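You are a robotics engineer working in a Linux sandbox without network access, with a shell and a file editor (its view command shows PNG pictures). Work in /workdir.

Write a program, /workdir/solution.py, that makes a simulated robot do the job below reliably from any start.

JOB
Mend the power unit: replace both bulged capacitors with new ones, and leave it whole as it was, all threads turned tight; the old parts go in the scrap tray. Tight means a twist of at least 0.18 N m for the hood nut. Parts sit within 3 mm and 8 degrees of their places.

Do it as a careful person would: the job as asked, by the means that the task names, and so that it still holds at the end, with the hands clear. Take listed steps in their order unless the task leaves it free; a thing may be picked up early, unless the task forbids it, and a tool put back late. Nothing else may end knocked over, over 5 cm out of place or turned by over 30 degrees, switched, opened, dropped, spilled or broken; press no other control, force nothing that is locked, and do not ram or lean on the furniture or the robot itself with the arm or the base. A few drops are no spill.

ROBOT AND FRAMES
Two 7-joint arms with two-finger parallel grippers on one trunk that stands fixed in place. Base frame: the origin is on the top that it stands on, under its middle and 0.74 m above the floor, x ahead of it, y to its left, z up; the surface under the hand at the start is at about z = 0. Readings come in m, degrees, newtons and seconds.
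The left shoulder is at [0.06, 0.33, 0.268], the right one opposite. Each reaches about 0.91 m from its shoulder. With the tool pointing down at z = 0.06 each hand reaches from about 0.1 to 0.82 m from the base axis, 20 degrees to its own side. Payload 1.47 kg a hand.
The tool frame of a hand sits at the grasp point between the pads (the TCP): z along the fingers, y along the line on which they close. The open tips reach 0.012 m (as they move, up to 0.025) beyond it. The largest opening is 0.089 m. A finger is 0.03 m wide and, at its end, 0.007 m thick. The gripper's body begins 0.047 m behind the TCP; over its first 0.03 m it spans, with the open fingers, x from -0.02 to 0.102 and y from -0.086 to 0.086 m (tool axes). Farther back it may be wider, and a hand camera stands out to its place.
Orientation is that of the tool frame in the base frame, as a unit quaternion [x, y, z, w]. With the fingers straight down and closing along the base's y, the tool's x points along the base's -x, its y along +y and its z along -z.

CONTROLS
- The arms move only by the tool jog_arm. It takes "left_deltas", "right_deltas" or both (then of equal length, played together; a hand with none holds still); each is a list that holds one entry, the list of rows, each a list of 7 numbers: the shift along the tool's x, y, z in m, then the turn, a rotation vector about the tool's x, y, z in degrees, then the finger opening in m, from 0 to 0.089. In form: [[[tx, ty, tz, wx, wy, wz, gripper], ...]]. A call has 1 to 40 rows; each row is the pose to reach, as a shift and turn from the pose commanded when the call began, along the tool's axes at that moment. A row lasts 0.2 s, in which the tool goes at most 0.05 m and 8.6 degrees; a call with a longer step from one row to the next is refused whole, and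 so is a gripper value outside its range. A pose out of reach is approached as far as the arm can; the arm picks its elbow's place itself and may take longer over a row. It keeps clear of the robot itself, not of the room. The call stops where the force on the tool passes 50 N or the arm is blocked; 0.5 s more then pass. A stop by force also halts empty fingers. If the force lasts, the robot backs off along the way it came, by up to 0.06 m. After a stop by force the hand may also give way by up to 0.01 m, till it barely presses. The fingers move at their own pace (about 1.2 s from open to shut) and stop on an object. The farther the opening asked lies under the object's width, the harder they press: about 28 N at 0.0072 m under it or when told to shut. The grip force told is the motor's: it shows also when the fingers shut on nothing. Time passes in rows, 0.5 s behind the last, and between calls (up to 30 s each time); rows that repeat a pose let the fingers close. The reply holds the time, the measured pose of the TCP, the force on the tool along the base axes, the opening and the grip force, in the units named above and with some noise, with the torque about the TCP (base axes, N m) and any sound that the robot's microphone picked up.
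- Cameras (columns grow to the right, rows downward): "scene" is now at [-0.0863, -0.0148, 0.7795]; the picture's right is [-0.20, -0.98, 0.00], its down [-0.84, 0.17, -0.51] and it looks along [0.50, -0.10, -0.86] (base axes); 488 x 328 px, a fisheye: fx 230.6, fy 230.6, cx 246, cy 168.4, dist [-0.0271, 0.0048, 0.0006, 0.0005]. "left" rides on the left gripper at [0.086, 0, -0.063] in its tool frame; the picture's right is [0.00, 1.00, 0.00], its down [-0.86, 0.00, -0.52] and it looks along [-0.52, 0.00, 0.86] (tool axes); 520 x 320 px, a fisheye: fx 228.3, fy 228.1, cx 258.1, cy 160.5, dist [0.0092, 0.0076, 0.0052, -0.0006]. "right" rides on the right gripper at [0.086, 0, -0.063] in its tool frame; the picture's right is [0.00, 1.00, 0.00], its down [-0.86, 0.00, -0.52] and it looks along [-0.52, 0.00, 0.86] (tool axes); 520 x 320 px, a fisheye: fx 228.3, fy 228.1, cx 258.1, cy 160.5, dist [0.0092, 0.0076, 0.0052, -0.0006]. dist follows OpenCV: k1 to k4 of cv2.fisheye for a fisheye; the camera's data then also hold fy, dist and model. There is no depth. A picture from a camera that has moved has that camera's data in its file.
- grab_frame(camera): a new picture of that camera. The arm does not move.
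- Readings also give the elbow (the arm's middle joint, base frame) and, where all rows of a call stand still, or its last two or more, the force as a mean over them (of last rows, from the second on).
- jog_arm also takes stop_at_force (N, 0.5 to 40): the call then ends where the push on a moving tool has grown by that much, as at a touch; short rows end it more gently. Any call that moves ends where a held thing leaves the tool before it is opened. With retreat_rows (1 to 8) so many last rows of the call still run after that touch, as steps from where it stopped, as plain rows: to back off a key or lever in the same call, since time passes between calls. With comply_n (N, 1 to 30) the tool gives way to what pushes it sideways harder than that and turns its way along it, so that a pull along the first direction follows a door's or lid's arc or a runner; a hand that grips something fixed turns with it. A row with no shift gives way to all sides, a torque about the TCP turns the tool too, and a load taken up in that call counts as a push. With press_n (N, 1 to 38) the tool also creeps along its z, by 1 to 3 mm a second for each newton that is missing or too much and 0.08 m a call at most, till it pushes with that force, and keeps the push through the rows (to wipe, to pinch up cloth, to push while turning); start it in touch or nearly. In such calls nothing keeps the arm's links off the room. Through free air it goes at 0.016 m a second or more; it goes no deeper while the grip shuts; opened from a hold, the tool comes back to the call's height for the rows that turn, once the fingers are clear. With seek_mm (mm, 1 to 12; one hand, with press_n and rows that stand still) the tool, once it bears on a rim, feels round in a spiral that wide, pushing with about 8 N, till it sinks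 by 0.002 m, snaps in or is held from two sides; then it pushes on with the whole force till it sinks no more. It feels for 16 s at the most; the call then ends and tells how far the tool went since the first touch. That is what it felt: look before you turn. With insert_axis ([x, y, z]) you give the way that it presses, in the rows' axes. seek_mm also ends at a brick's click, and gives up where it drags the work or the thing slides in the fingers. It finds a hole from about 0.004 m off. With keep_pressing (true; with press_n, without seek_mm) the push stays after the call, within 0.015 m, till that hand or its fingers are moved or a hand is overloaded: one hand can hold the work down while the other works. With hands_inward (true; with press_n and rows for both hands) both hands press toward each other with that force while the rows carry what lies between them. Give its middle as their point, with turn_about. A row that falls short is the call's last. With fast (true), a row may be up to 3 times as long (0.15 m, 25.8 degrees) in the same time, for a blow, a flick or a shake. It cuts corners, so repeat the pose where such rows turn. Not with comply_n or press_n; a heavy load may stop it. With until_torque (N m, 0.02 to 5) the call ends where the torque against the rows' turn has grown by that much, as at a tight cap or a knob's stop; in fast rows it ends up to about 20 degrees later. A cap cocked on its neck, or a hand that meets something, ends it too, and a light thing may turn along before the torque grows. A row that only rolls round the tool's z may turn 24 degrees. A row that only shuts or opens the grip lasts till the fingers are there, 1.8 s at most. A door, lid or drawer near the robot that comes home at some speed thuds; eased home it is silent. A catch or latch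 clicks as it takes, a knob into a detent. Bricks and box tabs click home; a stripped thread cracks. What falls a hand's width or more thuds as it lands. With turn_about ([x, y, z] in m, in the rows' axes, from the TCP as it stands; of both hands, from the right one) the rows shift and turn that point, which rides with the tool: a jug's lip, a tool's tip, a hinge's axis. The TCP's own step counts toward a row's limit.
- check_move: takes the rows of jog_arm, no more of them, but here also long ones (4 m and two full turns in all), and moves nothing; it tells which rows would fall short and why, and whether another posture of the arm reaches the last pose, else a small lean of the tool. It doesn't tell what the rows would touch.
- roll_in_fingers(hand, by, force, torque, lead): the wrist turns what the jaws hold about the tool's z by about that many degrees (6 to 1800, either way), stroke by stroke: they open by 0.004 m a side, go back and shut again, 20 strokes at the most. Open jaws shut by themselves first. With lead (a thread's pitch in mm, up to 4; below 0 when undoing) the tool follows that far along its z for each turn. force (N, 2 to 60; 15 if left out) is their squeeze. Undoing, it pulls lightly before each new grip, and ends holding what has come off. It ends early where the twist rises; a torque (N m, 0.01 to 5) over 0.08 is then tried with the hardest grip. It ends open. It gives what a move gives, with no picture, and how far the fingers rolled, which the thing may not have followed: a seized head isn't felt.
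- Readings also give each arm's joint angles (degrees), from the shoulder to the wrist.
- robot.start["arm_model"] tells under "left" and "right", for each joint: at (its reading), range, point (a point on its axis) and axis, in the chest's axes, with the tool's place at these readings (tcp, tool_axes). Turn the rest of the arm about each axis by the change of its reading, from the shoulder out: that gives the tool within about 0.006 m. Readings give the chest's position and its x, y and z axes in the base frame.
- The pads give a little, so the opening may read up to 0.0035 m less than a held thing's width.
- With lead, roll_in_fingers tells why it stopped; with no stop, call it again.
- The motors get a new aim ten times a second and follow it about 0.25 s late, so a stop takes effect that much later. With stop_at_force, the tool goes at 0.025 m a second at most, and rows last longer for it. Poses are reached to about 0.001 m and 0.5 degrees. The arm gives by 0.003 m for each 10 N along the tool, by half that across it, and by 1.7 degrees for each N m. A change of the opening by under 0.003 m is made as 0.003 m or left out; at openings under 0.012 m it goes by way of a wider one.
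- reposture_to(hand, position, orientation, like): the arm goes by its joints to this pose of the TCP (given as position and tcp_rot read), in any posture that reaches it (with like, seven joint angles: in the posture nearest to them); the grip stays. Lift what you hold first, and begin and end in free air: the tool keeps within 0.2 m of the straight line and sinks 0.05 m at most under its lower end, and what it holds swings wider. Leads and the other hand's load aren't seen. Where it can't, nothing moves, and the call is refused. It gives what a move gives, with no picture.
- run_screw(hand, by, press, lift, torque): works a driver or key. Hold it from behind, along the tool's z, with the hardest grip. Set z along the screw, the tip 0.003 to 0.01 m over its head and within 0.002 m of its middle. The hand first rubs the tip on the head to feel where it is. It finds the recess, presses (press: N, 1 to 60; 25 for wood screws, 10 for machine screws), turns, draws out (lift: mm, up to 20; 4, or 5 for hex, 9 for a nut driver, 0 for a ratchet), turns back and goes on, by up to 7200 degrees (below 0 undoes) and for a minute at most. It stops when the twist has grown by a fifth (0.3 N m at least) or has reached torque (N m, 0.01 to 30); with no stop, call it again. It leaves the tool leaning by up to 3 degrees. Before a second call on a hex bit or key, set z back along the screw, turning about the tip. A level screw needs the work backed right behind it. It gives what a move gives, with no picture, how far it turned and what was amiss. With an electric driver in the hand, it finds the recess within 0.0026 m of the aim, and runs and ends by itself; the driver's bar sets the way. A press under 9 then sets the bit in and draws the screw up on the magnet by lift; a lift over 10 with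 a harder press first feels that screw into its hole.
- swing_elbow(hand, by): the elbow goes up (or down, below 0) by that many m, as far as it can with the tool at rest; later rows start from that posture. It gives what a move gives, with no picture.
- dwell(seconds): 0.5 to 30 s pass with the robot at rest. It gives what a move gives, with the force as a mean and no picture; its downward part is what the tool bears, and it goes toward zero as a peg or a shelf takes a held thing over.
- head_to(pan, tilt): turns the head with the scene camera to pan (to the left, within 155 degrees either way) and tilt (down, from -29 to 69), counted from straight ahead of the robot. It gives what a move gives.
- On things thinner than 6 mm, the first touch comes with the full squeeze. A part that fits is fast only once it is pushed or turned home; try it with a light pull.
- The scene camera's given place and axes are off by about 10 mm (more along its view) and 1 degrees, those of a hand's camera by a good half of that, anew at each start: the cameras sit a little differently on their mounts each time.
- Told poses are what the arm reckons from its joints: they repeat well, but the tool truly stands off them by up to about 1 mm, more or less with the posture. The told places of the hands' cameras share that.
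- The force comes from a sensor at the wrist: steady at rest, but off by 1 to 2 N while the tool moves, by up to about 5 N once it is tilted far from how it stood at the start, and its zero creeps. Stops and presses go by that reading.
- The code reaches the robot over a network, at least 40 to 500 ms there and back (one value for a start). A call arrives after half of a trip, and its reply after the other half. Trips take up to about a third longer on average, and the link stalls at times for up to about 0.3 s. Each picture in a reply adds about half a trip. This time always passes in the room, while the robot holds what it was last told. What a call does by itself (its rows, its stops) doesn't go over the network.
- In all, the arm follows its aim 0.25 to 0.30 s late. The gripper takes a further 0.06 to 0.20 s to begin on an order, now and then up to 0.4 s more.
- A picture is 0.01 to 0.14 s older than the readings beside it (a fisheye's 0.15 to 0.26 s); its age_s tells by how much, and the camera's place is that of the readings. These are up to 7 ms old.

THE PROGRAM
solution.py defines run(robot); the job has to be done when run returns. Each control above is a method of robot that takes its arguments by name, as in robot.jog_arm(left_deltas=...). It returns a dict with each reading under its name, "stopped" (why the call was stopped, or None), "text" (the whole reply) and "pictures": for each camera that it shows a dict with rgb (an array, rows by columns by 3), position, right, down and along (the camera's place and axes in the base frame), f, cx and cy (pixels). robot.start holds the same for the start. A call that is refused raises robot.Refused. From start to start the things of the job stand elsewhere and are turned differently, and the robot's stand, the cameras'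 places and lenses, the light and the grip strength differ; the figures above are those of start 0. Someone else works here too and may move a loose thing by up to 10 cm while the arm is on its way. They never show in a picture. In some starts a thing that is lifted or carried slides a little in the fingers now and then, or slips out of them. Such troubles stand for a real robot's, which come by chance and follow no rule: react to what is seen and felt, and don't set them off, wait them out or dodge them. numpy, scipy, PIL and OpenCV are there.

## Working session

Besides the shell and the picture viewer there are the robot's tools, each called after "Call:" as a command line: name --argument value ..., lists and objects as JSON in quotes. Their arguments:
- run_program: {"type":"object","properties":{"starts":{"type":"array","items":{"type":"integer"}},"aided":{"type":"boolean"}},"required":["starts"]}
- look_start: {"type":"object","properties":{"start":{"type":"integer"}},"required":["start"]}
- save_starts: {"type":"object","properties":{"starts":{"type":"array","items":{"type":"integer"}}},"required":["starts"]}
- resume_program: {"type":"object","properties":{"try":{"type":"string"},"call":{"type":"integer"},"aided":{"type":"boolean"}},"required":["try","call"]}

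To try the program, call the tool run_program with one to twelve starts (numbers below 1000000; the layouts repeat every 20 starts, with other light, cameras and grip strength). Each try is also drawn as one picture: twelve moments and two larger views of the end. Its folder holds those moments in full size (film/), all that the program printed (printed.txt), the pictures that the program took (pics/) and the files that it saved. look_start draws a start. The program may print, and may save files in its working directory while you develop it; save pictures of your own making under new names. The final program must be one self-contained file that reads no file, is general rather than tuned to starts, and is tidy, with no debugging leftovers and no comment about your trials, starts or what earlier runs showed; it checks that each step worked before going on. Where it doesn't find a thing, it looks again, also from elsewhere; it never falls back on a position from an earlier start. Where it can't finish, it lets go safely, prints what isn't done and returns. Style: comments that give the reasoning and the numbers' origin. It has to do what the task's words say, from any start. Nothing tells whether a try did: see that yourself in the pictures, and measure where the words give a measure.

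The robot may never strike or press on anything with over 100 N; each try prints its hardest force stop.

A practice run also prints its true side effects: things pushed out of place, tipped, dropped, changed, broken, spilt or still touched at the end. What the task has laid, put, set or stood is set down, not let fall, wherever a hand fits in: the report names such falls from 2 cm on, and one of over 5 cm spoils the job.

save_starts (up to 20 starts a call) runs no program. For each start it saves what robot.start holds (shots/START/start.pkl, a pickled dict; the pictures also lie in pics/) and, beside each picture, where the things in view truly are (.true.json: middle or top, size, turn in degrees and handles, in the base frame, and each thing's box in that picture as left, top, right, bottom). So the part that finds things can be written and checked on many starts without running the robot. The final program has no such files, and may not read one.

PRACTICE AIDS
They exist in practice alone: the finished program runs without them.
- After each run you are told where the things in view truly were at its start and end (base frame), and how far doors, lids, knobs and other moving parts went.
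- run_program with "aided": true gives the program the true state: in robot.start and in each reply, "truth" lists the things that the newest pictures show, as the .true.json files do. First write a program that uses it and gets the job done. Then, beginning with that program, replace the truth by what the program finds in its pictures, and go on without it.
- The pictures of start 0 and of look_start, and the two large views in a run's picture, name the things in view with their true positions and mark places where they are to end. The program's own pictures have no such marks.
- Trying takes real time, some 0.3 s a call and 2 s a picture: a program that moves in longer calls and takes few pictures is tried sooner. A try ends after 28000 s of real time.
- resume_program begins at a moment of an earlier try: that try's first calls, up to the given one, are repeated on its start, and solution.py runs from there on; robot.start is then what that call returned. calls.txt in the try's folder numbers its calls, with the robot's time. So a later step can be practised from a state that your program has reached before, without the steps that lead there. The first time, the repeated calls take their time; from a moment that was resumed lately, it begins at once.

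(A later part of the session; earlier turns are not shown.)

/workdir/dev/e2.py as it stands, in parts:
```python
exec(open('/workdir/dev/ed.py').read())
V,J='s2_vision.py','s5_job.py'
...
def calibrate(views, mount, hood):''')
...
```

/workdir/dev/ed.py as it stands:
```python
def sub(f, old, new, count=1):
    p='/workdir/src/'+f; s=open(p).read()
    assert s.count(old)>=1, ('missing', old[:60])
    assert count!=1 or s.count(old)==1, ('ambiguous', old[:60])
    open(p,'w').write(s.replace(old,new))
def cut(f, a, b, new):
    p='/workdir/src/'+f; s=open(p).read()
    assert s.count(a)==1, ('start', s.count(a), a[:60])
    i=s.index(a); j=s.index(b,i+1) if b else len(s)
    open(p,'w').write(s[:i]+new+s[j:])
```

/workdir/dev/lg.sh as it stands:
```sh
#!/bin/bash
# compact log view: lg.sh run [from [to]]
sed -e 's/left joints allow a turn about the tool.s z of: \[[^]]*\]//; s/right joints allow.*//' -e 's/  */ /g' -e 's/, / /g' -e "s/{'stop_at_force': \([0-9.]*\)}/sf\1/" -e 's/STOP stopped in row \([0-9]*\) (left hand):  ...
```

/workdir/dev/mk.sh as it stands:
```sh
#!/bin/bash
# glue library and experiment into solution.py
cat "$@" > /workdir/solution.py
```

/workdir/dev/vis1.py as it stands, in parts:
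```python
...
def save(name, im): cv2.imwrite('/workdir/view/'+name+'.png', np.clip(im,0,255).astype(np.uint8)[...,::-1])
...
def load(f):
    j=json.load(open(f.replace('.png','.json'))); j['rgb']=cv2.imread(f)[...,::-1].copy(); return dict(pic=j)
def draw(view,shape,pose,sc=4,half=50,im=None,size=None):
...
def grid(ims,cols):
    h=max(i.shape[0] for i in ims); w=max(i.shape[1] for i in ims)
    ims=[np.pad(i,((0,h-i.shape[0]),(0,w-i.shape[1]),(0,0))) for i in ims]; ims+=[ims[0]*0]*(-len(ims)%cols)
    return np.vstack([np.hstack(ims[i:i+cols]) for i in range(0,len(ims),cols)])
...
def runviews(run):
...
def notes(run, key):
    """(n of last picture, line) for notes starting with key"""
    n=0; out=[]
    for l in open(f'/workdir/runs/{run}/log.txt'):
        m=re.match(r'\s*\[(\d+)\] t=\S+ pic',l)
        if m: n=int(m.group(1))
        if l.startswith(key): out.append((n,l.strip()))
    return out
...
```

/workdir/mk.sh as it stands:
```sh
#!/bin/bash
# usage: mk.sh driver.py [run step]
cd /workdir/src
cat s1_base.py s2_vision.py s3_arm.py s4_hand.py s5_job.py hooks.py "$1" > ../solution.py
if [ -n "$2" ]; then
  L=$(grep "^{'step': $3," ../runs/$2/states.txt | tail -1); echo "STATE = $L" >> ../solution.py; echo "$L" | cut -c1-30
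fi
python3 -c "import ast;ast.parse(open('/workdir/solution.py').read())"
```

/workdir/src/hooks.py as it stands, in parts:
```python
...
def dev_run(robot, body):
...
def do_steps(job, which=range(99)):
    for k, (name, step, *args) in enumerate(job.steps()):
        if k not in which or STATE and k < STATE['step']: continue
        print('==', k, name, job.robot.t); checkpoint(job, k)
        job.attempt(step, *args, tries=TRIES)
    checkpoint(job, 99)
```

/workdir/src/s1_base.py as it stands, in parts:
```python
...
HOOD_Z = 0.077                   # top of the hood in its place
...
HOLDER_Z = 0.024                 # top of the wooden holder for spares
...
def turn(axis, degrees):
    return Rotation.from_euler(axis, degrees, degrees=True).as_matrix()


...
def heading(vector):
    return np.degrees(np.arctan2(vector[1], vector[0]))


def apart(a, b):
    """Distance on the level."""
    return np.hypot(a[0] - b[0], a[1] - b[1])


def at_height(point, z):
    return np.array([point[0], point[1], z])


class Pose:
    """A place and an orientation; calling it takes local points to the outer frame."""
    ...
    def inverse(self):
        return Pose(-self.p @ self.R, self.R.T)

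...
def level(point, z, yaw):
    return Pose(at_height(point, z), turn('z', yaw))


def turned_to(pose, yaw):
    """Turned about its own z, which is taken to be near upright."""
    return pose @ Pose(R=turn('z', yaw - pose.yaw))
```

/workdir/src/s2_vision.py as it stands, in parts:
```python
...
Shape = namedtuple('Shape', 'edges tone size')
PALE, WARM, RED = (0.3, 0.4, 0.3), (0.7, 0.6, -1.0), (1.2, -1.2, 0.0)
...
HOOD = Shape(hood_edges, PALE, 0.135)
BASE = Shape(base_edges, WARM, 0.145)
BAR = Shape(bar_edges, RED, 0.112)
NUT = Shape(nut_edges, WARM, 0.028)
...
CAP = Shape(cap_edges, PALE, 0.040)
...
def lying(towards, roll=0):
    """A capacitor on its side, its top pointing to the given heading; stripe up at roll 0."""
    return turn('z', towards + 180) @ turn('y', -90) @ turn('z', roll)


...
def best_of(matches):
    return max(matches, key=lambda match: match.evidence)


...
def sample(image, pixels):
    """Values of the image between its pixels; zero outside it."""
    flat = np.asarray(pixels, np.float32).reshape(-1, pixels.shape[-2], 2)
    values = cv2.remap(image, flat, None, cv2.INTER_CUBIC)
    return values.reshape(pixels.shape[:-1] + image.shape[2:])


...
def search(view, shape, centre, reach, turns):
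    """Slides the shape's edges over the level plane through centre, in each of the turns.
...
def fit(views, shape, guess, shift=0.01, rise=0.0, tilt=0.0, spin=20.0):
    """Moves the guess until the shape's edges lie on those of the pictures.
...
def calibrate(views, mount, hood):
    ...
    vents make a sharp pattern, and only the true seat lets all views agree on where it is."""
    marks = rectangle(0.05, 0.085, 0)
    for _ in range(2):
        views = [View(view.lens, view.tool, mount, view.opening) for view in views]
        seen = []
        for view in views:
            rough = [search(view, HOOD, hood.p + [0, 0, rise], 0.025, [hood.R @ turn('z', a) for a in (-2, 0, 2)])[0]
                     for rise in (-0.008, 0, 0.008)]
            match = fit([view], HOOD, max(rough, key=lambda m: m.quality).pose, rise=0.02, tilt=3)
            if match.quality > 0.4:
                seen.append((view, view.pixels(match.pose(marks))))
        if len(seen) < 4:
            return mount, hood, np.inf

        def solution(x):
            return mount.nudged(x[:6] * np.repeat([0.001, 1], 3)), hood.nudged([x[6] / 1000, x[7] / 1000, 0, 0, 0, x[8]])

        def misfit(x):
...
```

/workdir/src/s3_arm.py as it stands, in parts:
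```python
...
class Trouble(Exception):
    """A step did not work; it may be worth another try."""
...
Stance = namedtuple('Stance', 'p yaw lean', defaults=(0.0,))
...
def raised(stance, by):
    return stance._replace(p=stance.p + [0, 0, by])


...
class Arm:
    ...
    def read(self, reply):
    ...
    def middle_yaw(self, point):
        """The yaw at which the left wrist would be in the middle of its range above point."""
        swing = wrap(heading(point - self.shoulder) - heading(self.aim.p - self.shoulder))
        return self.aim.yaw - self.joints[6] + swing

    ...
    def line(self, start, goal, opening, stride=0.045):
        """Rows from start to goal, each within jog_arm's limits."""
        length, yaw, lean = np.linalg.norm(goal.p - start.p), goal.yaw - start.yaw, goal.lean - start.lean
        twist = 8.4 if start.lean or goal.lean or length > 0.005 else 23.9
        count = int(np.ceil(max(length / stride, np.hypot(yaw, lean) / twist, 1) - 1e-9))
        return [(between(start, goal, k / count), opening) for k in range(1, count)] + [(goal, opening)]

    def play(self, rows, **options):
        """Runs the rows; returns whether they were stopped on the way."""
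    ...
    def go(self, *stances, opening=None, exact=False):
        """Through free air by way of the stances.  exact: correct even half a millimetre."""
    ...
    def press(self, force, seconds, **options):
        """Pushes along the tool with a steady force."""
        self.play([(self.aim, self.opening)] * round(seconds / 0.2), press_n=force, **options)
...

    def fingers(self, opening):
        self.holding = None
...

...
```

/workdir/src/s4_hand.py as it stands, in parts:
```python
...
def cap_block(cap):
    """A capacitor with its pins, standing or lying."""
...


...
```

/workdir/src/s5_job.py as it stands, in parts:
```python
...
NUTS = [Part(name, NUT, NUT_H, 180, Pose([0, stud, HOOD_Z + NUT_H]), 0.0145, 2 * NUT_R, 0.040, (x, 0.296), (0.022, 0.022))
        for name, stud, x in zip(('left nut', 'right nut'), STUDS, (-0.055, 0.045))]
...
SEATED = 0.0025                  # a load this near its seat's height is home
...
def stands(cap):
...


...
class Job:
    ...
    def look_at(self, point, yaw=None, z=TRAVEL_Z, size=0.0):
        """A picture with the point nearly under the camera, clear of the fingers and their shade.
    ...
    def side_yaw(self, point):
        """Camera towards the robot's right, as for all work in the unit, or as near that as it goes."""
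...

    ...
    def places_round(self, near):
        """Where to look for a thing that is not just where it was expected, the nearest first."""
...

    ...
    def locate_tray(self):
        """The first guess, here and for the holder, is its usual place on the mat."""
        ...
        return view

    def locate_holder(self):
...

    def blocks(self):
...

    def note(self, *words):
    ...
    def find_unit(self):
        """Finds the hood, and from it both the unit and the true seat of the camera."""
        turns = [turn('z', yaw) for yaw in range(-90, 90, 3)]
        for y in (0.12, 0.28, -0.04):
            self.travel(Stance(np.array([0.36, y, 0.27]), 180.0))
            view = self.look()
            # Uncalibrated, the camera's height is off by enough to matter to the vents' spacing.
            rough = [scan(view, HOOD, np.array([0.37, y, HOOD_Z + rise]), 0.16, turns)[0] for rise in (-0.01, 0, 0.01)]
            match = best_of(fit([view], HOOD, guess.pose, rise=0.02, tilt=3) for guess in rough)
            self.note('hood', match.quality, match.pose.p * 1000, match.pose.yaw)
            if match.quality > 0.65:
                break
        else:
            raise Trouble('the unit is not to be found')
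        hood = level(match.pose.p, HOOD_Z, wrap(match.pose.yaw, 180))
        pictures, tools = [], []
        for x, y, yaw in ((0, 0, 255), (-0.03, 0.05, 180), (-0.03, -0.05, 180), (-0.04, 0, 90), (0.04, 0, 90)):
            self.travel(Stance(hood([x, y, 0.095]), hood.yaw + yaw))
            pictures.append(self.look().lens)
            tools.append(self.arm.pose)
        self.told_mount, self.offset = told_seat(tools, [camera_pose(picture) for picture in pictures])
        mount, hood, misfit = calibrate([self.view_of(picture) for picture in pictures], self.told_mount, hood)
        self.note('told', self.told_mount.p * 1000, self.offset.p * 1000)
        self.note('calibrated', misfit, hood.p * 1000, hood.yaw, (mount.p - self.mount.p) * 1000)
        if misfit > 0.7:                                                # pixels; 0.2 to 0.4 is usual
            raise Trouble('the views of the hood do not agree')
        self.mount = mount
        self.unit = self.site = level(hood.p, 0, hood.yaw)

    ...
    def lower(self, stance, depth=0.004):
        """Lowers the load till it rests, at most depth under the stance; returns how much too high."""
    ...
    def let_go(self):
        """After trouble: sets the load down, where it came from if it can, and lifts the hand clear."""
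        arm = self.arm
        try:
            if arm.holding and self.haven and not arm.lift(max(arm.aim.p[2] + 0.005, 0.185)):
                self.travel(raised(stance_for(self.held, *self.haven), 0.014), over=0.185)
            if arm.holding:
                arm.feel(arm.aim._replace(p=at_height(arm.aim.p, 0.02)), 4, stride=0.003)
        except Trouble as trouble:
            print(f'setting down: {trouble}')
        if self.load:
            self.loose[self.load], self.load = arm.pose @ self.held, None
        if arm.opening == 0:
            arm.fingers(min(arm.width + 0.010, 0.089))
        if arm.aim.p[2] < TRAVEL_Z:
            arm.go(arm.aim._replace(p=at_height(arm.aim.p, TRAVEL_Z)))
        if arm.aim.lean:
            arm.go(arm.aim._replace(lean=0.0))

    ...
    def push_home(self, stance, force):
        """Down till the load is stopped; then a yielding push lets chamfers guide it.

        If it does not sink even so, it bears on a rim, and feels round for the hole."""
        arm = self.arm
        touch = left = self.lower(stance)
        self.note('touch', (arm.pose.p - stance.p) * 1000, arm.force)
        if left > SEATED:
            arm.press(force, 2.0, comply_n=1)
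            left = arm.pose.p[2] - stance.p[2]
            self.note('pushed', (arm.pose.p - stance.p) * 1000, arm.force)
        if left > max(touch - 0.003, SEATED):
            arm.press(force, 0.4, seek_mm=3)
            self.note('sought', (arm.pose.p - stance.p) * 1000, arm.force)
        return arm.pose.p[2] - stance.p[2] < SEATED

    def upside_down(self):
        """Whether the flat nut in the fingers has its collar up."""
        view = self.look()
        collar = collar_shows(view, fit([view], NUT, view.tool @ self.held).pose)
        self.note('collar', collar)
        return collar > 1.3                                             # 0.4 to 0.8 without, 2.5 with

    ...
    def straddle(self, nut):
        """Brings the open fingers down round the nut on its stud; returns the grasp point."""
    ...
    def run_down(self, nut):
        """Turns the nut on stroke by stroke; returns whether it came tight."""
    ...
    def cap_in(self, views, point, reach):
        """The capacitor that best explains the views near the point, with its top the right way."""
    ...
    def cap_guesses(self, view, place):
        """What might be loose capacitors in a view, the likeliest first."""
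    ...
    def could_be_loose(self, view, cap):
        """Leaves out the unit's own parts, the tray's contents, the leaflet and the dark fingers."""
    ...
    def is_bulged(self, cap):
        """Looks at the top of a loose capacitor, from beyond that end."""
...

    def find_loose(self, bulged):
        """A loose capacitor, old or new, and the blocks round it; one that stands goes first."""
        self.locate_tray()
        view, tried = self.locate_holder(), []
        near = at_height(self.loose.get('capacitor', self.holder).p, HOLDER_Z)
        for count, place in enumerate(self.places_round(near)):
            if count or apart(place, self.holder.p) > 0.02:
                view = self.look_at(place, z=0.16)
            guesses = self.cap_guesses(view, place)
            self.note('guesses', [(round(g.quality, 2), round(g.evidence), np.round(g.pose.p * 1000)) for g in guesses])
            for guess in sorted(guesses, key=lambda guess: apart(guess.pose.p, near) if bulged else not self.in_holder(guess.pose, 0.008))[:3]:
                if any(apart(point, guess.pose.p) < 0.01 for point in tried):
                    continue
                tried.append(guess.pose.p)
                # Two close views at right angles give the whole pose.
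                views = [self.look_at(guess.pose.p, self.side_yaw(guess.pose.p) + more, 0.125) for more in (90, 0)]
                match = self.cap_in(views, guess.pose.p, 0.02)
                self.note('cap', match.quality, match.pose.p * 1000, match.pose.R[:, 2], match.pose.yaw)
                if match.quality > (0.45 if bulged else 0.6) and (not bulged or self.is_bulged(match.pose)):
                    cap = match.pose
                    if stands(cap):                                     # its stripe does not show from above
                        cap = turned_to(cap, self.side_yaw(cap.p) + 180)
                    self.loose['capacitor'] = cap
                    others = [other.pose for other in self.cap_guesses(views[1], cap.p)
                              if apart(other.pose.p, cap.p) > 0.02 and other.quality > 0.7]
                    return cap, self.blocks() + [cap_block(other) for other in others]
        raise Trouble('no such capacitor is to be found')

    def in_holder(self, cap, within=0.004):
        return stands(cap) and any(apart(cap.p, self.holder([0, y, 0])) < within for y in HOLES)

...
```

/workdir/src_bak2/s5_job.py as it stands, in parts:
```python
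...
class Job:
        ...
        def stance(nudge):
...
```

View /workdir/view/a.png

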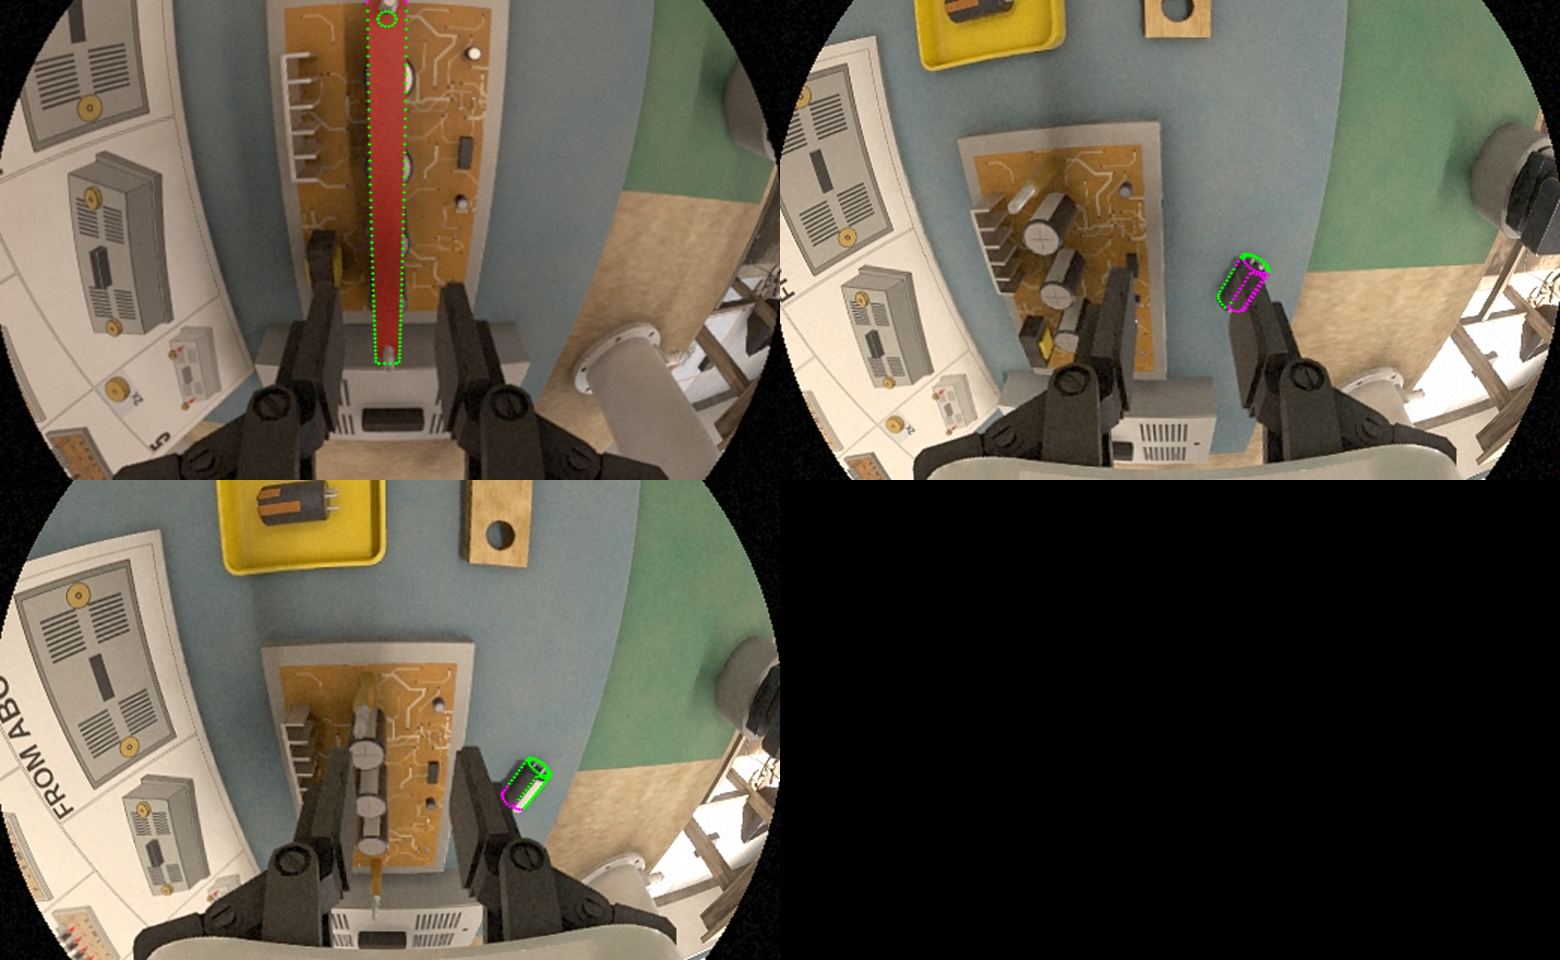

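```bash
cd /workdir; cat > dev/c7.py <<'EOF'
exec(open('/workdir/dev/vis1.py').read())
T=[];F=[]
for d in sorted(glob.glob('/workdir/runs/018*')+glob.glob('/workdir/runs/02*')):
    run=d.split('/')[-1]; vs={v['n']:v for v in pickle.load(open(d+'/views.pkl','rb'))}
    for n,l in notes(run,'* cap '):
        v=[float(x) for x in re.findall(r'-?\d+\.?\d*(?:e-?\d+)?',l)]; p=np.array(v[1:4])/1000
        ts=[t for t in vs[n]['truth'] if 'capacitor' in t['name']]
        dist=min([apart(t.get('centre',t.get('middle')),p) for t in ts]+[9])
        (T if dist<0.008 else F).append((v[0],run[-3:],*(np.round(p[:2]*1000-vs[n]['unit'][0][:2]*1000).astype(int).tolist())))
print('true',sorted(T)[:14]); print('false',sorted(F)[-12:])
EOF
python3 dev/c7.py
cat > dev/c8.py <<'EOF'
exec(open('/workdir/dev/vis1.py').read())
vs=runviews('020_start102'); views=[vs[n] for n in (5,7,9,11,13)]
hood=level([0.403,0.1015],HOOD_Z,-0.34)
for view in views:
    rough=[search(view, HOOD, hood.p + [0, 0, rise], 0.025, [hood.R @ turn('z', a) for a in (-2, 0, 2)])[0] for rise in (-0.008, 0, 0.008)]
    print([(round(r.quality,2),round(fit([view],HOOD,r.pose,rise=0.02,tilt=3).quality,2),np.round(fit([view],HOOD,r.pose,rise=0.02,tilt=3).pose.p*1000)) for r in rough])
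print(calibrate(views,views[0].tool.inverse()@views[0].eye,hood)[2])
EOF
python3 dev/c8.py | sed 's/np.float64//g; s/array//g'
```

```text
true [(0.48, 't66', -34, -257), (0.51, '106', -39, -258), (0.61, '106', -35, -247), (0.62, '106', -36, -250), (0.62, 't66', -45, -296), (0.63, 't65', -75, -301), (0.64, '106', -40, -258), (0.64, 't66', -31, -252), (0.66, 't64', -44, -279), (0.66, 't75', -131, -218), (0.68, 't66', -33, -257), (0.69, 't60', -131, -247), (0.69, 't66', -34, -249), (0.7, '104', -43, -279)]
false [(0.47, 't67', -52, -226), (0.48, '102', -79, -290), (0.48, '103', -79, -268), (0.48, '108', -79, -272), (0.48, '111', -71, -259), (0.48, 't65', -38, -239), (0.48, 't72', 38, -292), (0.49, '106', 42, -294), (0.5, '111', -62, -88), (0.66, '111', 63, -57), (0.68, '111', 62, -58), (0.69, '111', 61, -51)]
[((0.18), (0.71), ([392., 102.,  74.])), ((0.17), (0.96), ([396., 103.,  82.])), ((0.15), (0.66), ([396., 104.,  85.]))]
[((0.25), (0.3), ([401.,  83.,  73.])), ((0.5), (0.68), ([401., 102.,  78.])), ((0.57), (0.97), ([401., 102.,  82.]))]
[((0.14), (0.41), ([402.,  82.,  72.])), ((0.28), (0.68), ([402., 101.,  78.])), ((0.29), (0.97), ([402., 102.,  82.]))]
[((0.29), (0.66), ([399., 103.,  71.])), ((0.35), (0.93), ([401.,  95.,  81.])), ((0.32), (0.68), ([401.,  95.,  85.]))]
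[((0.28), (0.69), ([402., 103.,  72.])), ((0.29), (0.93), ([401.,  95.,  82.])), ((0.27), (0.65), ([401.,  95.,  85.]))]
0.19892938100098254
```

```bash
cd /workdir; cat > dev/c9.py <<'EOF'
exec(open('/workdir/dev/vis1.py').read())
ims=[]
for run,qs in (('020_start106',('0.51','0.61','0.62','0.64')),('018_start66',('0.48',)),('018_start65',('0.63',))):
    vs=runviews(run)
    for n,l in notes(run,'* cap '):
        if l.split()[2] not in qs: continue
        v=[float(x) for x in re.findall(r'-?\d+\.?\d*(?:e-?\d+)?',l)]; p=np.array(v[1:4])/1000
        ks=[k for k in sorted(vs) if k<=n][-2:]; views=[vs[k] for k in ks]
        m=best_of(fit(views,CAP,Pose(p,lying(heading(v[4:7]),r))) for r in range(0,360,20))
        ts=min([t for t in vs[n].truth if 'capacitor' in t['name']],key=lambda t:apart(t['centre'],p))
        print(run,n,v[0],round(m.quality,2),p,ts['centre'],[round(fit([w],CAP,m.pose).quality,2) for w in views])
        ims+=[draw(w,CAP,m.pose,half=50,size=250) for w in views]
save('a',grid(ims[:12],6))
EOF
python3 dev/c9.py; W=150 dev/lg.sh 020_start106 | grep -A75 '^== 9' | grep -v '^ *\[' | head -30
```

```text
020_start106 152 0.61 0.62 [ 0.31 -0.05  0.03] [0.319, -0.051, 0.02] [np.float64(0.55), np.float64(0.7)]
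020_start106 224 0.62 0.44 [ 0.31 -0.05  0.02] [0.319, -0.051, 0.02] [np.float64(0.51), np.float64(0.15)]
020_start106 240 0.51 0.45 [ 0.31 -0.06  0.02] [0.31, -0.061, 0.02] [np.float64(0.54), np.float64(0.45)]
020_start106 268 0.64 0.48 [ 0.31 -0.06  0.02] [0.31, -0.061, 0.02] [np.float64(0.58), np.float64(0.38)]
018_start66 170 0.48 0.64 [ 0.31 -0.06  0.02] [0.318, -0.059, 0.021] [np.float64(0.68), np.float64(0.85)]
018_start65 203 0.63 0.52 [ 0.27 -0.15  0.03] [0.274, -0.147, 0.025] [np.float64(0.4), np.float64(0.78)]
== 9 fit new capacitor 1 352.5
* sight 0.78 [-0.51 -0.1 0. ] 0.19
* locate tray 0.96 [383.34 -33.6 32. ] -0.24
* locate holder 0.98 [268.66 -24.24 24. ] -0.17
* guesses ((0.80 60 [317. -47. 18.]) (0.69 57 [215. -35. 21.]) (0.45 14 [278. -60. 21.]))
* free 0.61 [313.16 -46.26 28.37] [-0.36 0.89 0.29]
* pins (0.91 0.03327)
* cap 0.61 [313.16 -46.26 28.37] [-0.36 0.89 0.29] -152.93
* room True -0.0003833 -17.34 0.029
* room False -0.001894 -2.842e-14 0.034
* drag [ -8.02 -59.46 0. ]
* locate tray 0.95 [382.94 -34.14 32. ] -0.24
* locate holder 0.98 [268.5 -24.07 24. ] -0.20
* guesses ((0.81 48 [217. -35. 20.]) (0.74 41 [318. -48. 19.]) (0.54 30 [270. -71. 14.]))
* free 0.80 [209.45 -33.37 21.15] [0.33 0.94 0.02]
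* pins (0.45 0.04327)
* cap 0.80 [209.32 -33.52 20.5 ] [0.33 0.95 0. ] 160.93
* room True 0.003 0 0.037
* pregrasp 0.80 [ 0.6 -0.48 -0. ]
* locate holder 0.98 [268.45 -24.09 24. ] -0.20
* holes (0.98 0.98)
* stood 150.00 0.0001055 [ 0.8 -0.7 0.2]
* standing 0.55 [268.45 -59.34 44. ] 138.90 135.00
* held 0.97 [ 0.09 -0.07 21.4 ] 176.04 was [-0.08 0. 21.4 ] 175.37 free 0.97 [-0.09 0.02 21.53] [ 0.25 -0.28] 
* held 0.95 [ 0.03 -0.06 21.4 ] 174.42 was [ 0.09 -0.07 21.4 ] 176.04 free 0.94 [ 0.11 -0.06 21.28] [ 0.21 -0.02] 
* unit 0.76 [-0.12 -0.3 0. ] 0.01261
* touch [-0.26 -0.76 8.1 ] [ 0. -0.3 0.1]
```

View /workdir/view/a.png

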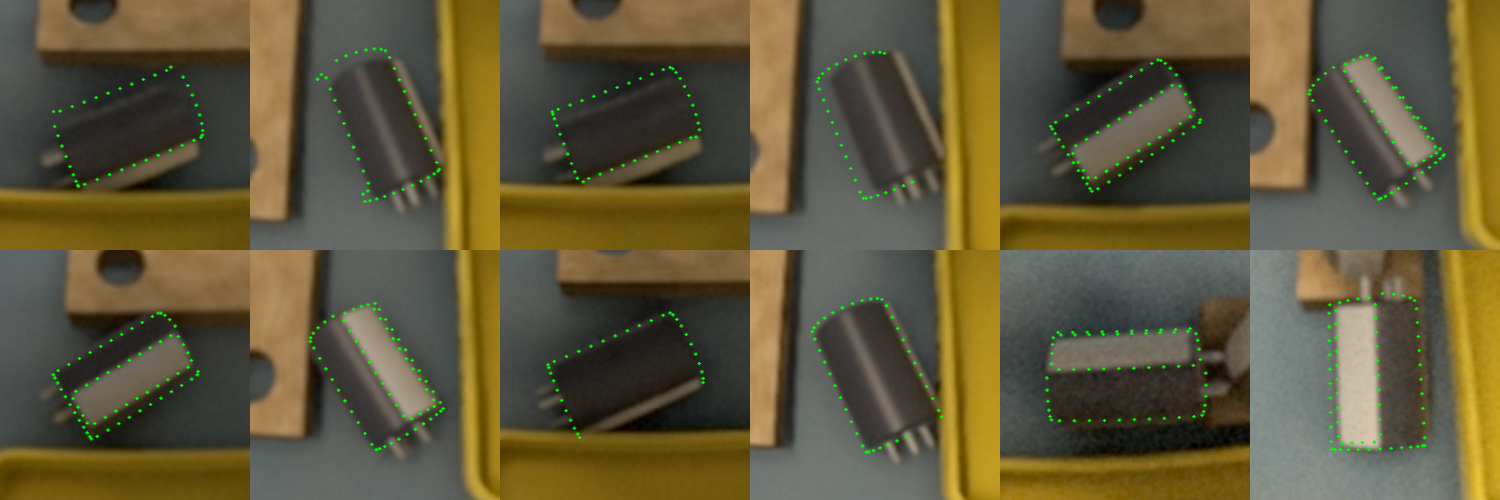

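```bash
cd /workdir; cat > dev/c7.py <<'EOF'
exec(open('/workdir/dev/vis1.py').read())
T=[];F=[]
nums=lambda s:[float(x) for x in re.findall(r'-?\d+\.?\d*(?:e-?\d+)?',s)]
for d in sorted(glob.glob('/workdir/runs/018*')+glob.glob('/workdir/runs/02*')):
    run=d.split('/')[-1]; vs={v['n']:v for v in pickle.load(open(d+'/views.pkl','rb'))}
    for n,l in notes(run,('* cap ','* guesses','* pins')):
        v=nums(l)
        if 'guesses' in l: G=np.array(v).reshape(-1,5); continue
        if 'pins' in l: P=max(v); continue
        p=np.array(v[1:4])/1000; g=min(G,key=lambda g:apart(g[2:]/1000,p))
        ts=[t for t in vs[n]['truth'] if 'capacitor' in t['name']]
        dist=min([apart(t.get('centre',t.get('middle')),p) for t in ts]+[9])
        (T if dist<0.01 else F).append((round(float(v[0]+g[0])/2,2),v[0],float(g[0]),int(g[1]),P,run[-3:]))
print('true',sorted(T)[:12]); print('false',sorted(F)[-10:])
EOF
python3 dev/c7.py
```

```text
Traceback (most recent call last):
  File "/workdir/dev/c7.py", line 13, in <module>
    (T if dist<0.01 else F).append((round(float(v[0]+g[0])/2,2),v[0],float(g[0]),int(g[1]),P,run[-3:]))
                                                                                           ^
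NameError: name 'P' is not defined. Did you mean: 'p'?
```

```bash
cd /workdir; sed -i 's/^T=\[\];F=\[\]/T=[];F=[];P=0/' dev/c7.py; python3 dev/c7.py
```

```text
true [(0.55, 0.51, 0.59, 24, 0.65, '106'), (0.58, 0.64, 0.52, 21, 0.6, '106'), (0.64, 0.63, 0.65, 65, 1.55, 't65'), (0.66, 0.48, 0.83, 52, 0.9, 't66'), (0.67, 0.78, 0.55, 34, 0.8, 't64'), (0.67, 0.8, 0.54, 33, 0.92, 't75'), (0.69, 0.62, 0.76, 50, 0.78, 't66'), (0.7, 0.78, 0.62, 61, 0.92, 't75'), (0.7, 0.82, 0.58, 35, 0.87, 't66'), (0.7, 0.82, 0.59, 36, 0.79, '100'), (0.71, 0.61, 0.8, 60, 0.91, '106'), (0.71, 0.85, 0.57, 38, 1.14, '104')]
false [(0.49, 0.48, 0.5, 15, 0.12, 't65'), (0.5, 0.38, 0.62, 31, 0.05714, '111'), (0.5, 0.42, 0.58, 21, 0.08782, 't65'), (0.5, 0.47, 0.53, 23, 1.13, '107'), (0.5, 0.48, 0.52, 18, 0.15, '111'), (0.51, 0.48, 0.53, 25, 0.68, '102'), (0.54, 0.47, 0.62, 34, 0.72, 't67'), (0.6, 0.66, 0.55, 15, 0.26, '111'), (0.71, 0.69, 0.73, 70, 0.41, '111'), (0.73, 0.68, 0.77, 81, 0.53, '111')]
```

```bash
cd /workdir; cat > dev/e3.py <<'EOF'
exec(open('/workdir/dev/ed.py').read())
V,J,A='s2_vision.py','s5_job.py','s3_arm.py'
sub(V,'''    """Values of the image between its pixels; zero outside it."""''','''    """Values of the image between its pixels; it is drawn out past its border, which so is no edge."""''')
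sub(V,"cv2.remap(image, flat, None, cv2.INTER_CUBIC)","cv2.remap(image, flat, None, cv2.INTER_CUBIC, borderMode=cv2.BORDER_REPLICATE)")
sub(V,"BAR = Shape(bar_edges, RED, 0.112)","BAR = Shape(bar_edges, RED, 0.128)")
sub(V,'''            match = fit([view], HOOD, max(rough, key=lambda m: m.quality).pose, rise=0.02, tilt=3)
            if match.quality > 0.4:''','''            match = best_of(fit([view], HOOD, guess.pose, rise=0.02, tilt=3) for guess in rough)
            if match.quality > 0.4:''')
sub(A,'''        twist = 8.4 if start.lean or goal.lean or length > 0.005 else 23.9
''','''        rolls = start.lean == goal.lean == 0 and length < 1e-5 * abs(yaw)
        twist = 23.9 if rolls else 8.4
''')
cut(J,'''        touch = left = self.lower(stance)''','    def upside_down','''        touch = self.lower(stance)
        self.note('touch', (arm.pose.p - stance.p) * 1000, arm.force)
        for first in (True, False):
            left = arm.pose.p[2] - stance.p[2]
            if left > SEATED and (first or left < touch - 0.005):
                arm.press(force, 2.0, comply_n=1)
                self.note('pushed', (arm.pose.p - stance.p) * 1000, arm.force)
            elif left > SEATED:
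                arm.press(force, 0.4, seek_mm=3)
                self.note('sought', (arm.pose.p - stance.p) * 1000, arm.force)
        return arm.pose.p[2] - stance.p[2] < SEATED

''')
cut(J,'    def find_loose(self','    def in_holder(self','''    def loose_caps(self, bulged):
        """Looks further and further round; yields each find with a close view of it."""
        self.locate_tray()
        view, tried = self.locate_holder(), []
        near = at_height(self.loose.get('capacitor', self.holder).p, HOLDER_Z)
        for count, place in enumerate(self.places_round(near)):
            if count or apart(place, self.holder.p) > 0.02:
                view = self.look_at(place, z=0.16)
            guesses = self.cap_guesses(view, place)
            self.note('guesses', [(round(g.quality, 2), round(g.evidence), np.round(g.pose.p * 1000)) for g in guesses])
            # An old one is likely near where it fell; of the new ones, one that stands ready goes first.
            guesses.sort(key=lambda guess: apart(guess.pose.p, near) if bulged else not self.in_holder(guess.pose, 0.008))
            for guess in guesses[:3]:
                if all(apart(point, guess.pose.p) > 0.01 for point in tried):
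                    tried.append(guess.pose.p)
                    # Two close views at right angles give the whole pose, but one may be against the light.
                    views = [self.look_at(guess.pose.p, self.side_yaw(guess.pose.p) + more, 0.125) for more in (90, 0)]
                    match = self.cap_in(views, guess.pose.p, 0.02)
                    self.note('cap', match.quality, match.pose.p * 1000, match.pose.R[:, 2], match.pose.yaw)
                    if match.quality > 0.44 and self.could_be_loose(views[1], match.pose):
                        yield match._replace(quality=max(match.quality, (match.quality + guess.quality) / 2)), views[1]

    def find_loose(self, bulged):
        """A loose capacitor, old or new, and the blocks round it.

        Shadows match by up to 0.55, and so may a capacitor in shade: such a find is the last resort."""
        finds = []
        for match, view in self.loose_caps(bulged):
            if self.is_bulged(match.pose) if bulged else match.quality > 0.5:
                finds.append((match, view))
                if bulged or match.quality > 0.6:
                    break
        if not finds:
            raise Trouble('no such capacitor is to be found')
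        (cap, _, _), view = max(finds, key=lambda find: find[0].quality)
        if stands(cap):                                                 # its stripe does not show from above
            cap = turned_to(cap, self.side_yaw(cap.p) + 180)
        self.loose['capacitor'] = cap
        others = [other.pose for other in self.cap_guesses(view, cap.p) if apart(other.pose.p, cap.p) > 0.02 and other.quality > 0.7]
        return cap, self.blocks() + [cap_block(other) for other in others]

''')
sub(J,'''            except Trouble as trouble:
                print(f'{step.__name__''','''            except (Trouble, self.robot.Refused) as trouble:
                print(f'{step.__name__''')
EOF
python3 dev/e3.py; cat > src/d_t.py <<'EOF'
def probe(job, nut, way, n, step):
    arm = job.arm
    point = job.straddle(nut)
    st = Stance(point, arm.middle_yaw(point) - way * 100)
    arm.play([(arm.aim, 0.034)] + arm.line(arm.aim, st, 0.034) + [(st, 0)])
    T = [arm.torque[2]]
    for k in range(n):
        arm.play([(arm.aim._replace(yaw=arm.aim.yaw + way * step), 0)] * 3); T.append(arm.torque[2])
    job.note('PROBE', nut.name, way, np.array(T))
def clear(job):
    job.arm.fingers(0.04); job.arm.go(raised(job.arm.aim, 0.04))
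def body(job):
    do_steps(job, [0, 1])
    arm = job.arm
    for nut in NUTS:
        probe(job, nut, 1, 16, 1.5)
        arm.play(arm.line(arm.aim, Stance(arm.aim.p + [0, 0, 0.0005], arm.aim.yaw + 170), 0)); clear(job)
        job.note('RAN', job.run_down(nut))
        D = []
        for k in range(5):
            arm.read(job.robot._r.dwell(seconds=0.5)); D.append(arm.torque[2])
        job.note('DWELL', np.array(D)); clear(job)
        if nut is NUTS[0]:
            probe(job, nut, 1, 16, 1.5)
        else:
            probe(job, nut, -1, 24, 1.5); clear(job); probe(job, nut, 1, 20, 1.5)
        clear(job)
def run(robot): dev_run(robot, body)
EOF
./mk.sh d_t.py
```

```text
(no output)
```

Call:
run_program --starts '[102,104,107]' --aided true

```text
start 102: the program ran to its end; ended at 298 s after 187 calls; force stops 0; side effects: none; picture: runs/021_start102/film.png
truly, at the start (base frame, m): vented hood middle [0.399, 0.1, 0.062], turned -90.0 degrees; capacitor middle [0.244, -0.046, 0.02], turned 2.0 degrees; capacitor middle [0.373, -0.139, 0.02], turned -28.0 degrees; hood nut middle [0.399, 0.198, 0.083], turned -90.0 degrees; hood nut middle [0.399, 0.002, 0.083], turned -90.0 degrees; scrap top [0.325, -0.244, 0.012], turned -7.0 degrees; power unit leaflet middle [0.635, 0.1, 0.141], turned -90.0 degrees; power unit middle [0.399, 0.1, 0.05], turned -90.0 degrees; power job board middle [0.474, 0.1, 0.012], turned -90.0 degrees; scrap tray middle [0.325, -0.244, 0.02], turned -7.0 degrees
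truly, at the end (base frame, m): vented hood middle [0.398, 0.1, 0.062], turned -91.0 degrees; capacitor middle [0.244, -0.046, 0.02], turned 2.0 degrees; capacitor middle [0.373, -0.139, 0.02], turned -28.0 degrees; hood nut middle [0.399, 0.198, 0.083], turned -101.0 degrees; hood nut middle [0.397, 0.002, 0.083], turned -111.0 degrees; scrap top [0.325, -0.244, 0.012], turned -7.0 degrees; power unit middle [0.398, 0.1, 0.05], turned -91.0 degrees; power job board middle [0.474, 0.1, 0.012], turned -90.0 degrees; power unit leaflet middle [0.635, 0.1, 0.141], turned -90.0 degrees; scrap tray middle [0.325, -0.244, 0.02], turned -7.0 degrees; pocket torch middle [0.085, -0.585, 0.048], turned -86.0 degrees; screen cloth middle [0.293, -0.686, 0.02], its own corners [[0.177, -0.641, 0.001], [0.224, -0.76, 0.001], [0.358, -0.703, 0.001], [0.304, -0.585, 0.001]], 20% lying open; valve carton middle [0.015, -0.585, 0.038], turned -86.0 degrees; caddy leaflet middle [0.529, -0.55, 0.133], turned -90.0 degrees
END ok 297.7 []

start 104: the program ran to its end; ended at 294 s after 209 calls; force stops 0; side effects: none; picture: runs/021_start104/film.png
truly, at the start (base frame, m): vented hood middle [0.399, 0.1, 0.062], turned -90.0 degrees; capacitor middle [0.251, -0.112, 0.02], turned 134.0 degrees; capacitor middle [0.355, -0.181, 0.021], turned 127.0 degrees; hood nut middle [0.399, 0.198, 0.083], turned -90.0 degrees; hood nut middle [0.399, 0.002, 0.083], turned -90.0 degrees; scrap top [0.434, -0.135, 0.012], turned -90.0 degrees; scrap tray middle [0.434, -0.135, 0.02], turned -90.0 degrees; power unit middle [0.399, 0.1, 0.05], turned -90.0 degrees; power job board middle [0.474, 0.1, 0.012], turned -90.0 degrees; power unit leaflet middle [0.635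, 0.1, 0.141], turned -90.0 degrees; caddy leaflet middle [0.529, -0.55, 0.133], turned -90.0 degrees
truly, at the end (base frame, m): vented hood middle [0.399, 0.1, 0.062], turned -90.0 degrees; capacitor middle [0.251, -0.112, 0.02], turned 134.0 degrees; capacitor middle [0.354, -0.181, 0.02], turned 127.0 degrees; hood nut middle [0.399, 0.198, 0.083], turned -157.0 degrees; hood nut middle [0.399, 0.002, 0.083], turned -114.0 degrees; scrap top [0.434, -0.135, 0.012], turned -90.0 degrees; power unit middle [0.399, 0.1, 0.05], turned -90.0 degrees; power job board middle [0.474, 0.1, 0.012], turned -90.0 degrees; scrap tray middle [0.434, -0.135, 0.02], turned -90.0 degrees; power unit leaflet middle [0.635, 0.1, 0.141], turned -90.0 degrees; pocket torch middle [0.085, -0.585, 0.048], turned -86.0 degrees; screen cloth middle [0.293, -0.686, 0.02], its own corners [[0.177, -0.641, 0.001], [0.224, -0.76, 0.001], [0.358, -0.703, 0.001], [0.304, -0.585, 0.001]], 20% lying open; valve carton middle [0.015, -0.585, 0.038], turned -86.0 degrees; caddy leaflet middle [0.529, -0.55, 0.133], turned -90.0 degrees
END ok 294.1 []

start 107: the program ran to its end; ended at 295 s after 184 calls; force stops 0; side effects: none; picture: runs/021_start107/film.png
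truly, at the start (base frame, m): vented hood middle [0.399, 0.1, 0.062], turned -90.0 degrees; capacitor middle [0.271, -0.136, 0.02], turned -20.0 degrees; capacitor middle [0.321, -0.182, 0.041], turned -105.0 degrees; hood nut middle [0.399, 0.198, 0.083], turned -90.0 degrees; hood nut middle [0.399, 0.002, 0.083], turned -90.0 degrees; scrap top [0.422, -0.155, 0.012], turned 174.0 degrees; scrap tray middle [0.422, -0.155, 0.02], turned 174.0 degrees; power unit middle [0.399, 0.1, 0.05], turned -90.0 degrees; power unit leaflet middle [0.635, 0.1, 0.141], turned -90.0 degrees; power job board middle [0.474, 0.1, 0.012], turned -90.0 degrees
truly, at the end (base frame, m): vented hood middle [0.399, 0.1, 0.062], turned -90.0 degrees; capacitor middle [0.272, -0.136, 0.02], turned -20.0 degrees; capacitor middle [0.325, -0.215, 0.02], turned -179.0 degrees; hood nut middle [0.399, 0.198, 0.083], turned -97.0 degrees; hood nut middle [0.399, 0.002, 0.083], turned -119.0 degrees; scrap top [0.422, -0.155, 0.012], turned 174.0 degrees; power unit middle [0.399, 0.1, 0.05], turned -90.0 degrees; power job board middle [0.474, 0.1, 0.012], turned -90.0 degrees; scrap tray middle [0.422, -0.155, 0.02], turned 174.0 degrees; power unit leaflet middle [0.635, 0.1, 0.141], turned -90.0 degrees; pocket torch middle [0.085, -0.585, 0.048], turned -86.0 degrees; screen cloth middle [0.293, -0.686, 0.02], its own corners [[0.177, -0.641, 0.001], [0.224, -0.76, 0.001], [0.358, -0.703, 0.001], [0.304, -0.585, 0.001]], 20% lying open; valve carton middle [0.015, -0.585, 0.038], turned -86.0 degrees; caddy leaflet middle [0.529, -0.55, 0.133], turned -90.0 degrees
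END ok 295.2 []
```

```bash
cd /workdir; for r in runs/021*; do echo $r; grep -h 'PROBE\|RAN\|DWELL\|twists\|stroke\|calibrated\|rack\|sound' $r/log.txt | sed 's/  */ /g; s/0\././g' | cut -c1-220; done
```

```text
runs/021_start102
* calibrated .17 [398.51 98.49 77. ] -.25 [-2.12 3.25 5.91]
* PROBE left nut 1 [-.03 -.03 -.03 -.03 -.04 -.04 -.04 -.03 -.03 -.03 -.03 -.03 -.02 -.02 -.03 -.02 -.04]
* stroke 0 75.38 [-.4 .1 -.3] [-.03 -.05 -.11]
* twists 0 (0, .05, .11, .14, .22, .22, .31)
* RAN True
* DWELL [.11 .12 .14 .11 .01]
* PROBE left nut 1 [ . -.1 -.1 -.14 -.11 -.06 -.09 -.1 -.08 -.07 -.05 -.03 -.02 -.02 .08 -.1 -.17]
* PROBE right nut 1 [ .04 . .04 .05 -.02 -.02 -.03 -.04 .01 -.02 -.03 . -.01 -.02 -.01 -.02 -.01]
* stroke 0 79.88 [-.7 .7 . ] [ .07 -.04 -.11]
* twists .01 (0, .13, .10, .15, .13, .19, .20, .30)
* RAN True
* DWELL [.18 .13 .13 .12 .13]
* PROBE right nut -1 [.03 .4 .38 .27 .38 .34 .3 .18 .3 .27 .28 .3 .29 .22 .22 .27 .22 .18 .19 .16 .16 .13 .13 .07 .08]
* PROBE right nut 1 [-.07 -.1 -.11 -.11 -.11 -.08 . -.02 .01 .01 .06 -.09 -.18 -.09 -.26 -.22 -.34 -.31 -.13 -.17 -.15]
runs/021_start104
* calibrated .17 [398.7 99.27 77. ] -.13 [ 1.76 2.21 -6.19]
* PROBE left nut 1 [-.02 -.03 -.03 -.03 -.03 -.04 -.03 -.02 -.02 -.03 -.04 -.03 -.02 -.02 -.02 -.03 -.03]
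* stroke 0 49.50 [ .1 .3 -.1] [-.07 . -.03]
* twists 0 (0, .08, .10, .07, .07, .07, .12, .09, .09, .11, .11, .08, .10)
* stroke 1 27.00 [-.3 -.1 .4] [ .01 .05 -.01]
* twists 0 (0, .16, .15, .21, .15, .24, .22, .23, .27, .22, .32)
* RAN True
* DWELL [.15 .13 .15 .11 .11]
* PROBE left nut 1 [-.07 -.16 -.23 -.23 -.2 -.2 -.16 -.21 -.21 -.21 -.14 -.09 -.18 -.23 -.14 -.14 -.13]
* PROBE right nut 1 [-.01 -.01 . .05 .03 -.03 -.04 -.04 -.03 -.04 -.01 -.02 -.02 -.02 -.02 -.02 -.01]
* stroke 0 83.25 [-.3 -.8 .3] [ .1 -.01 -.05]
* twists 0 (0, .11, .09, .12, .19, .21, .24, .27, .25, .33)
* RAN True
* DWELL [.21 .21 .08 .16 .14]
* PROBE right nut -1 [.05 .42 .34 .35 .33 .32 .31 .3 .23 .29 .29 .24 .23 .27 .28 .22 .2 .2 .16 .16 .17 .09 .12 .04 .01]
* PROBE right nut 1 [-.05 -.14 -.06 -.07 -.06 -.07 -.04 -.01 -.01 .04 .05 -.09 -.2 -.29 -.41 -.39 -.38 -.3 -.21 -.19 -.14]
runs/021_start107
* calibrated .28 [399.28 99.22 77. ] -.12 [1.78 3.7 6.6 ]
* PROBE left nut 1 [-.02 -.02 -.02 -.02 -.02 -.02 -.03 -.02 -.02 -.02 -.02 -.03 -.03 -.02 -.02 -.02 -.01]
* stroke 0 7.88 [-.5 . .6] [ .06 -.04 -.06]
* twists .01 (0, .06, .10, .15, .13, .21, .21, .33)
* RAN True
* DWELL [.17 .05 .19 .13 .15]
* PROBE left nut 1 [-.01 -.08 -.08 -.03 .01 -.04 .03 .05 .1 .13 -.18 -.17 -.15 -.28 -.13 -.05 -.13]
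* PROBE right nut 1 [ . -.04 -.02 -.02 -.02 -.01 . -.01 -.01 -.01 -.01 -.02 -.03 -.01 -.01 . .01]
* stroke 0 74.25 [-1.1 -.2 1.1] [ .1 -.11 -.24]
* twists .01 (0, .23, .25, .22, .26, .39)
* RAN True
* DWELL [.22 .14 .25 .12 .08]
* PROBE right nut -1 [ .09 .39 .34 .41 .32 .39 .3 .29 .24 .32 .3 .27 .15 .21 .21 .15 .2 .19 .15 .07 .05 .1 . -.03 -.04]
* PROBE right nut 1 [-.01 -.14 -.07 -.12 -.08 -.12 -.03 -.06 -.06 -.07 -.03 .05 .04 .09 .1 -.05 -.08 -.16 -.29 -.35 -.28]
```

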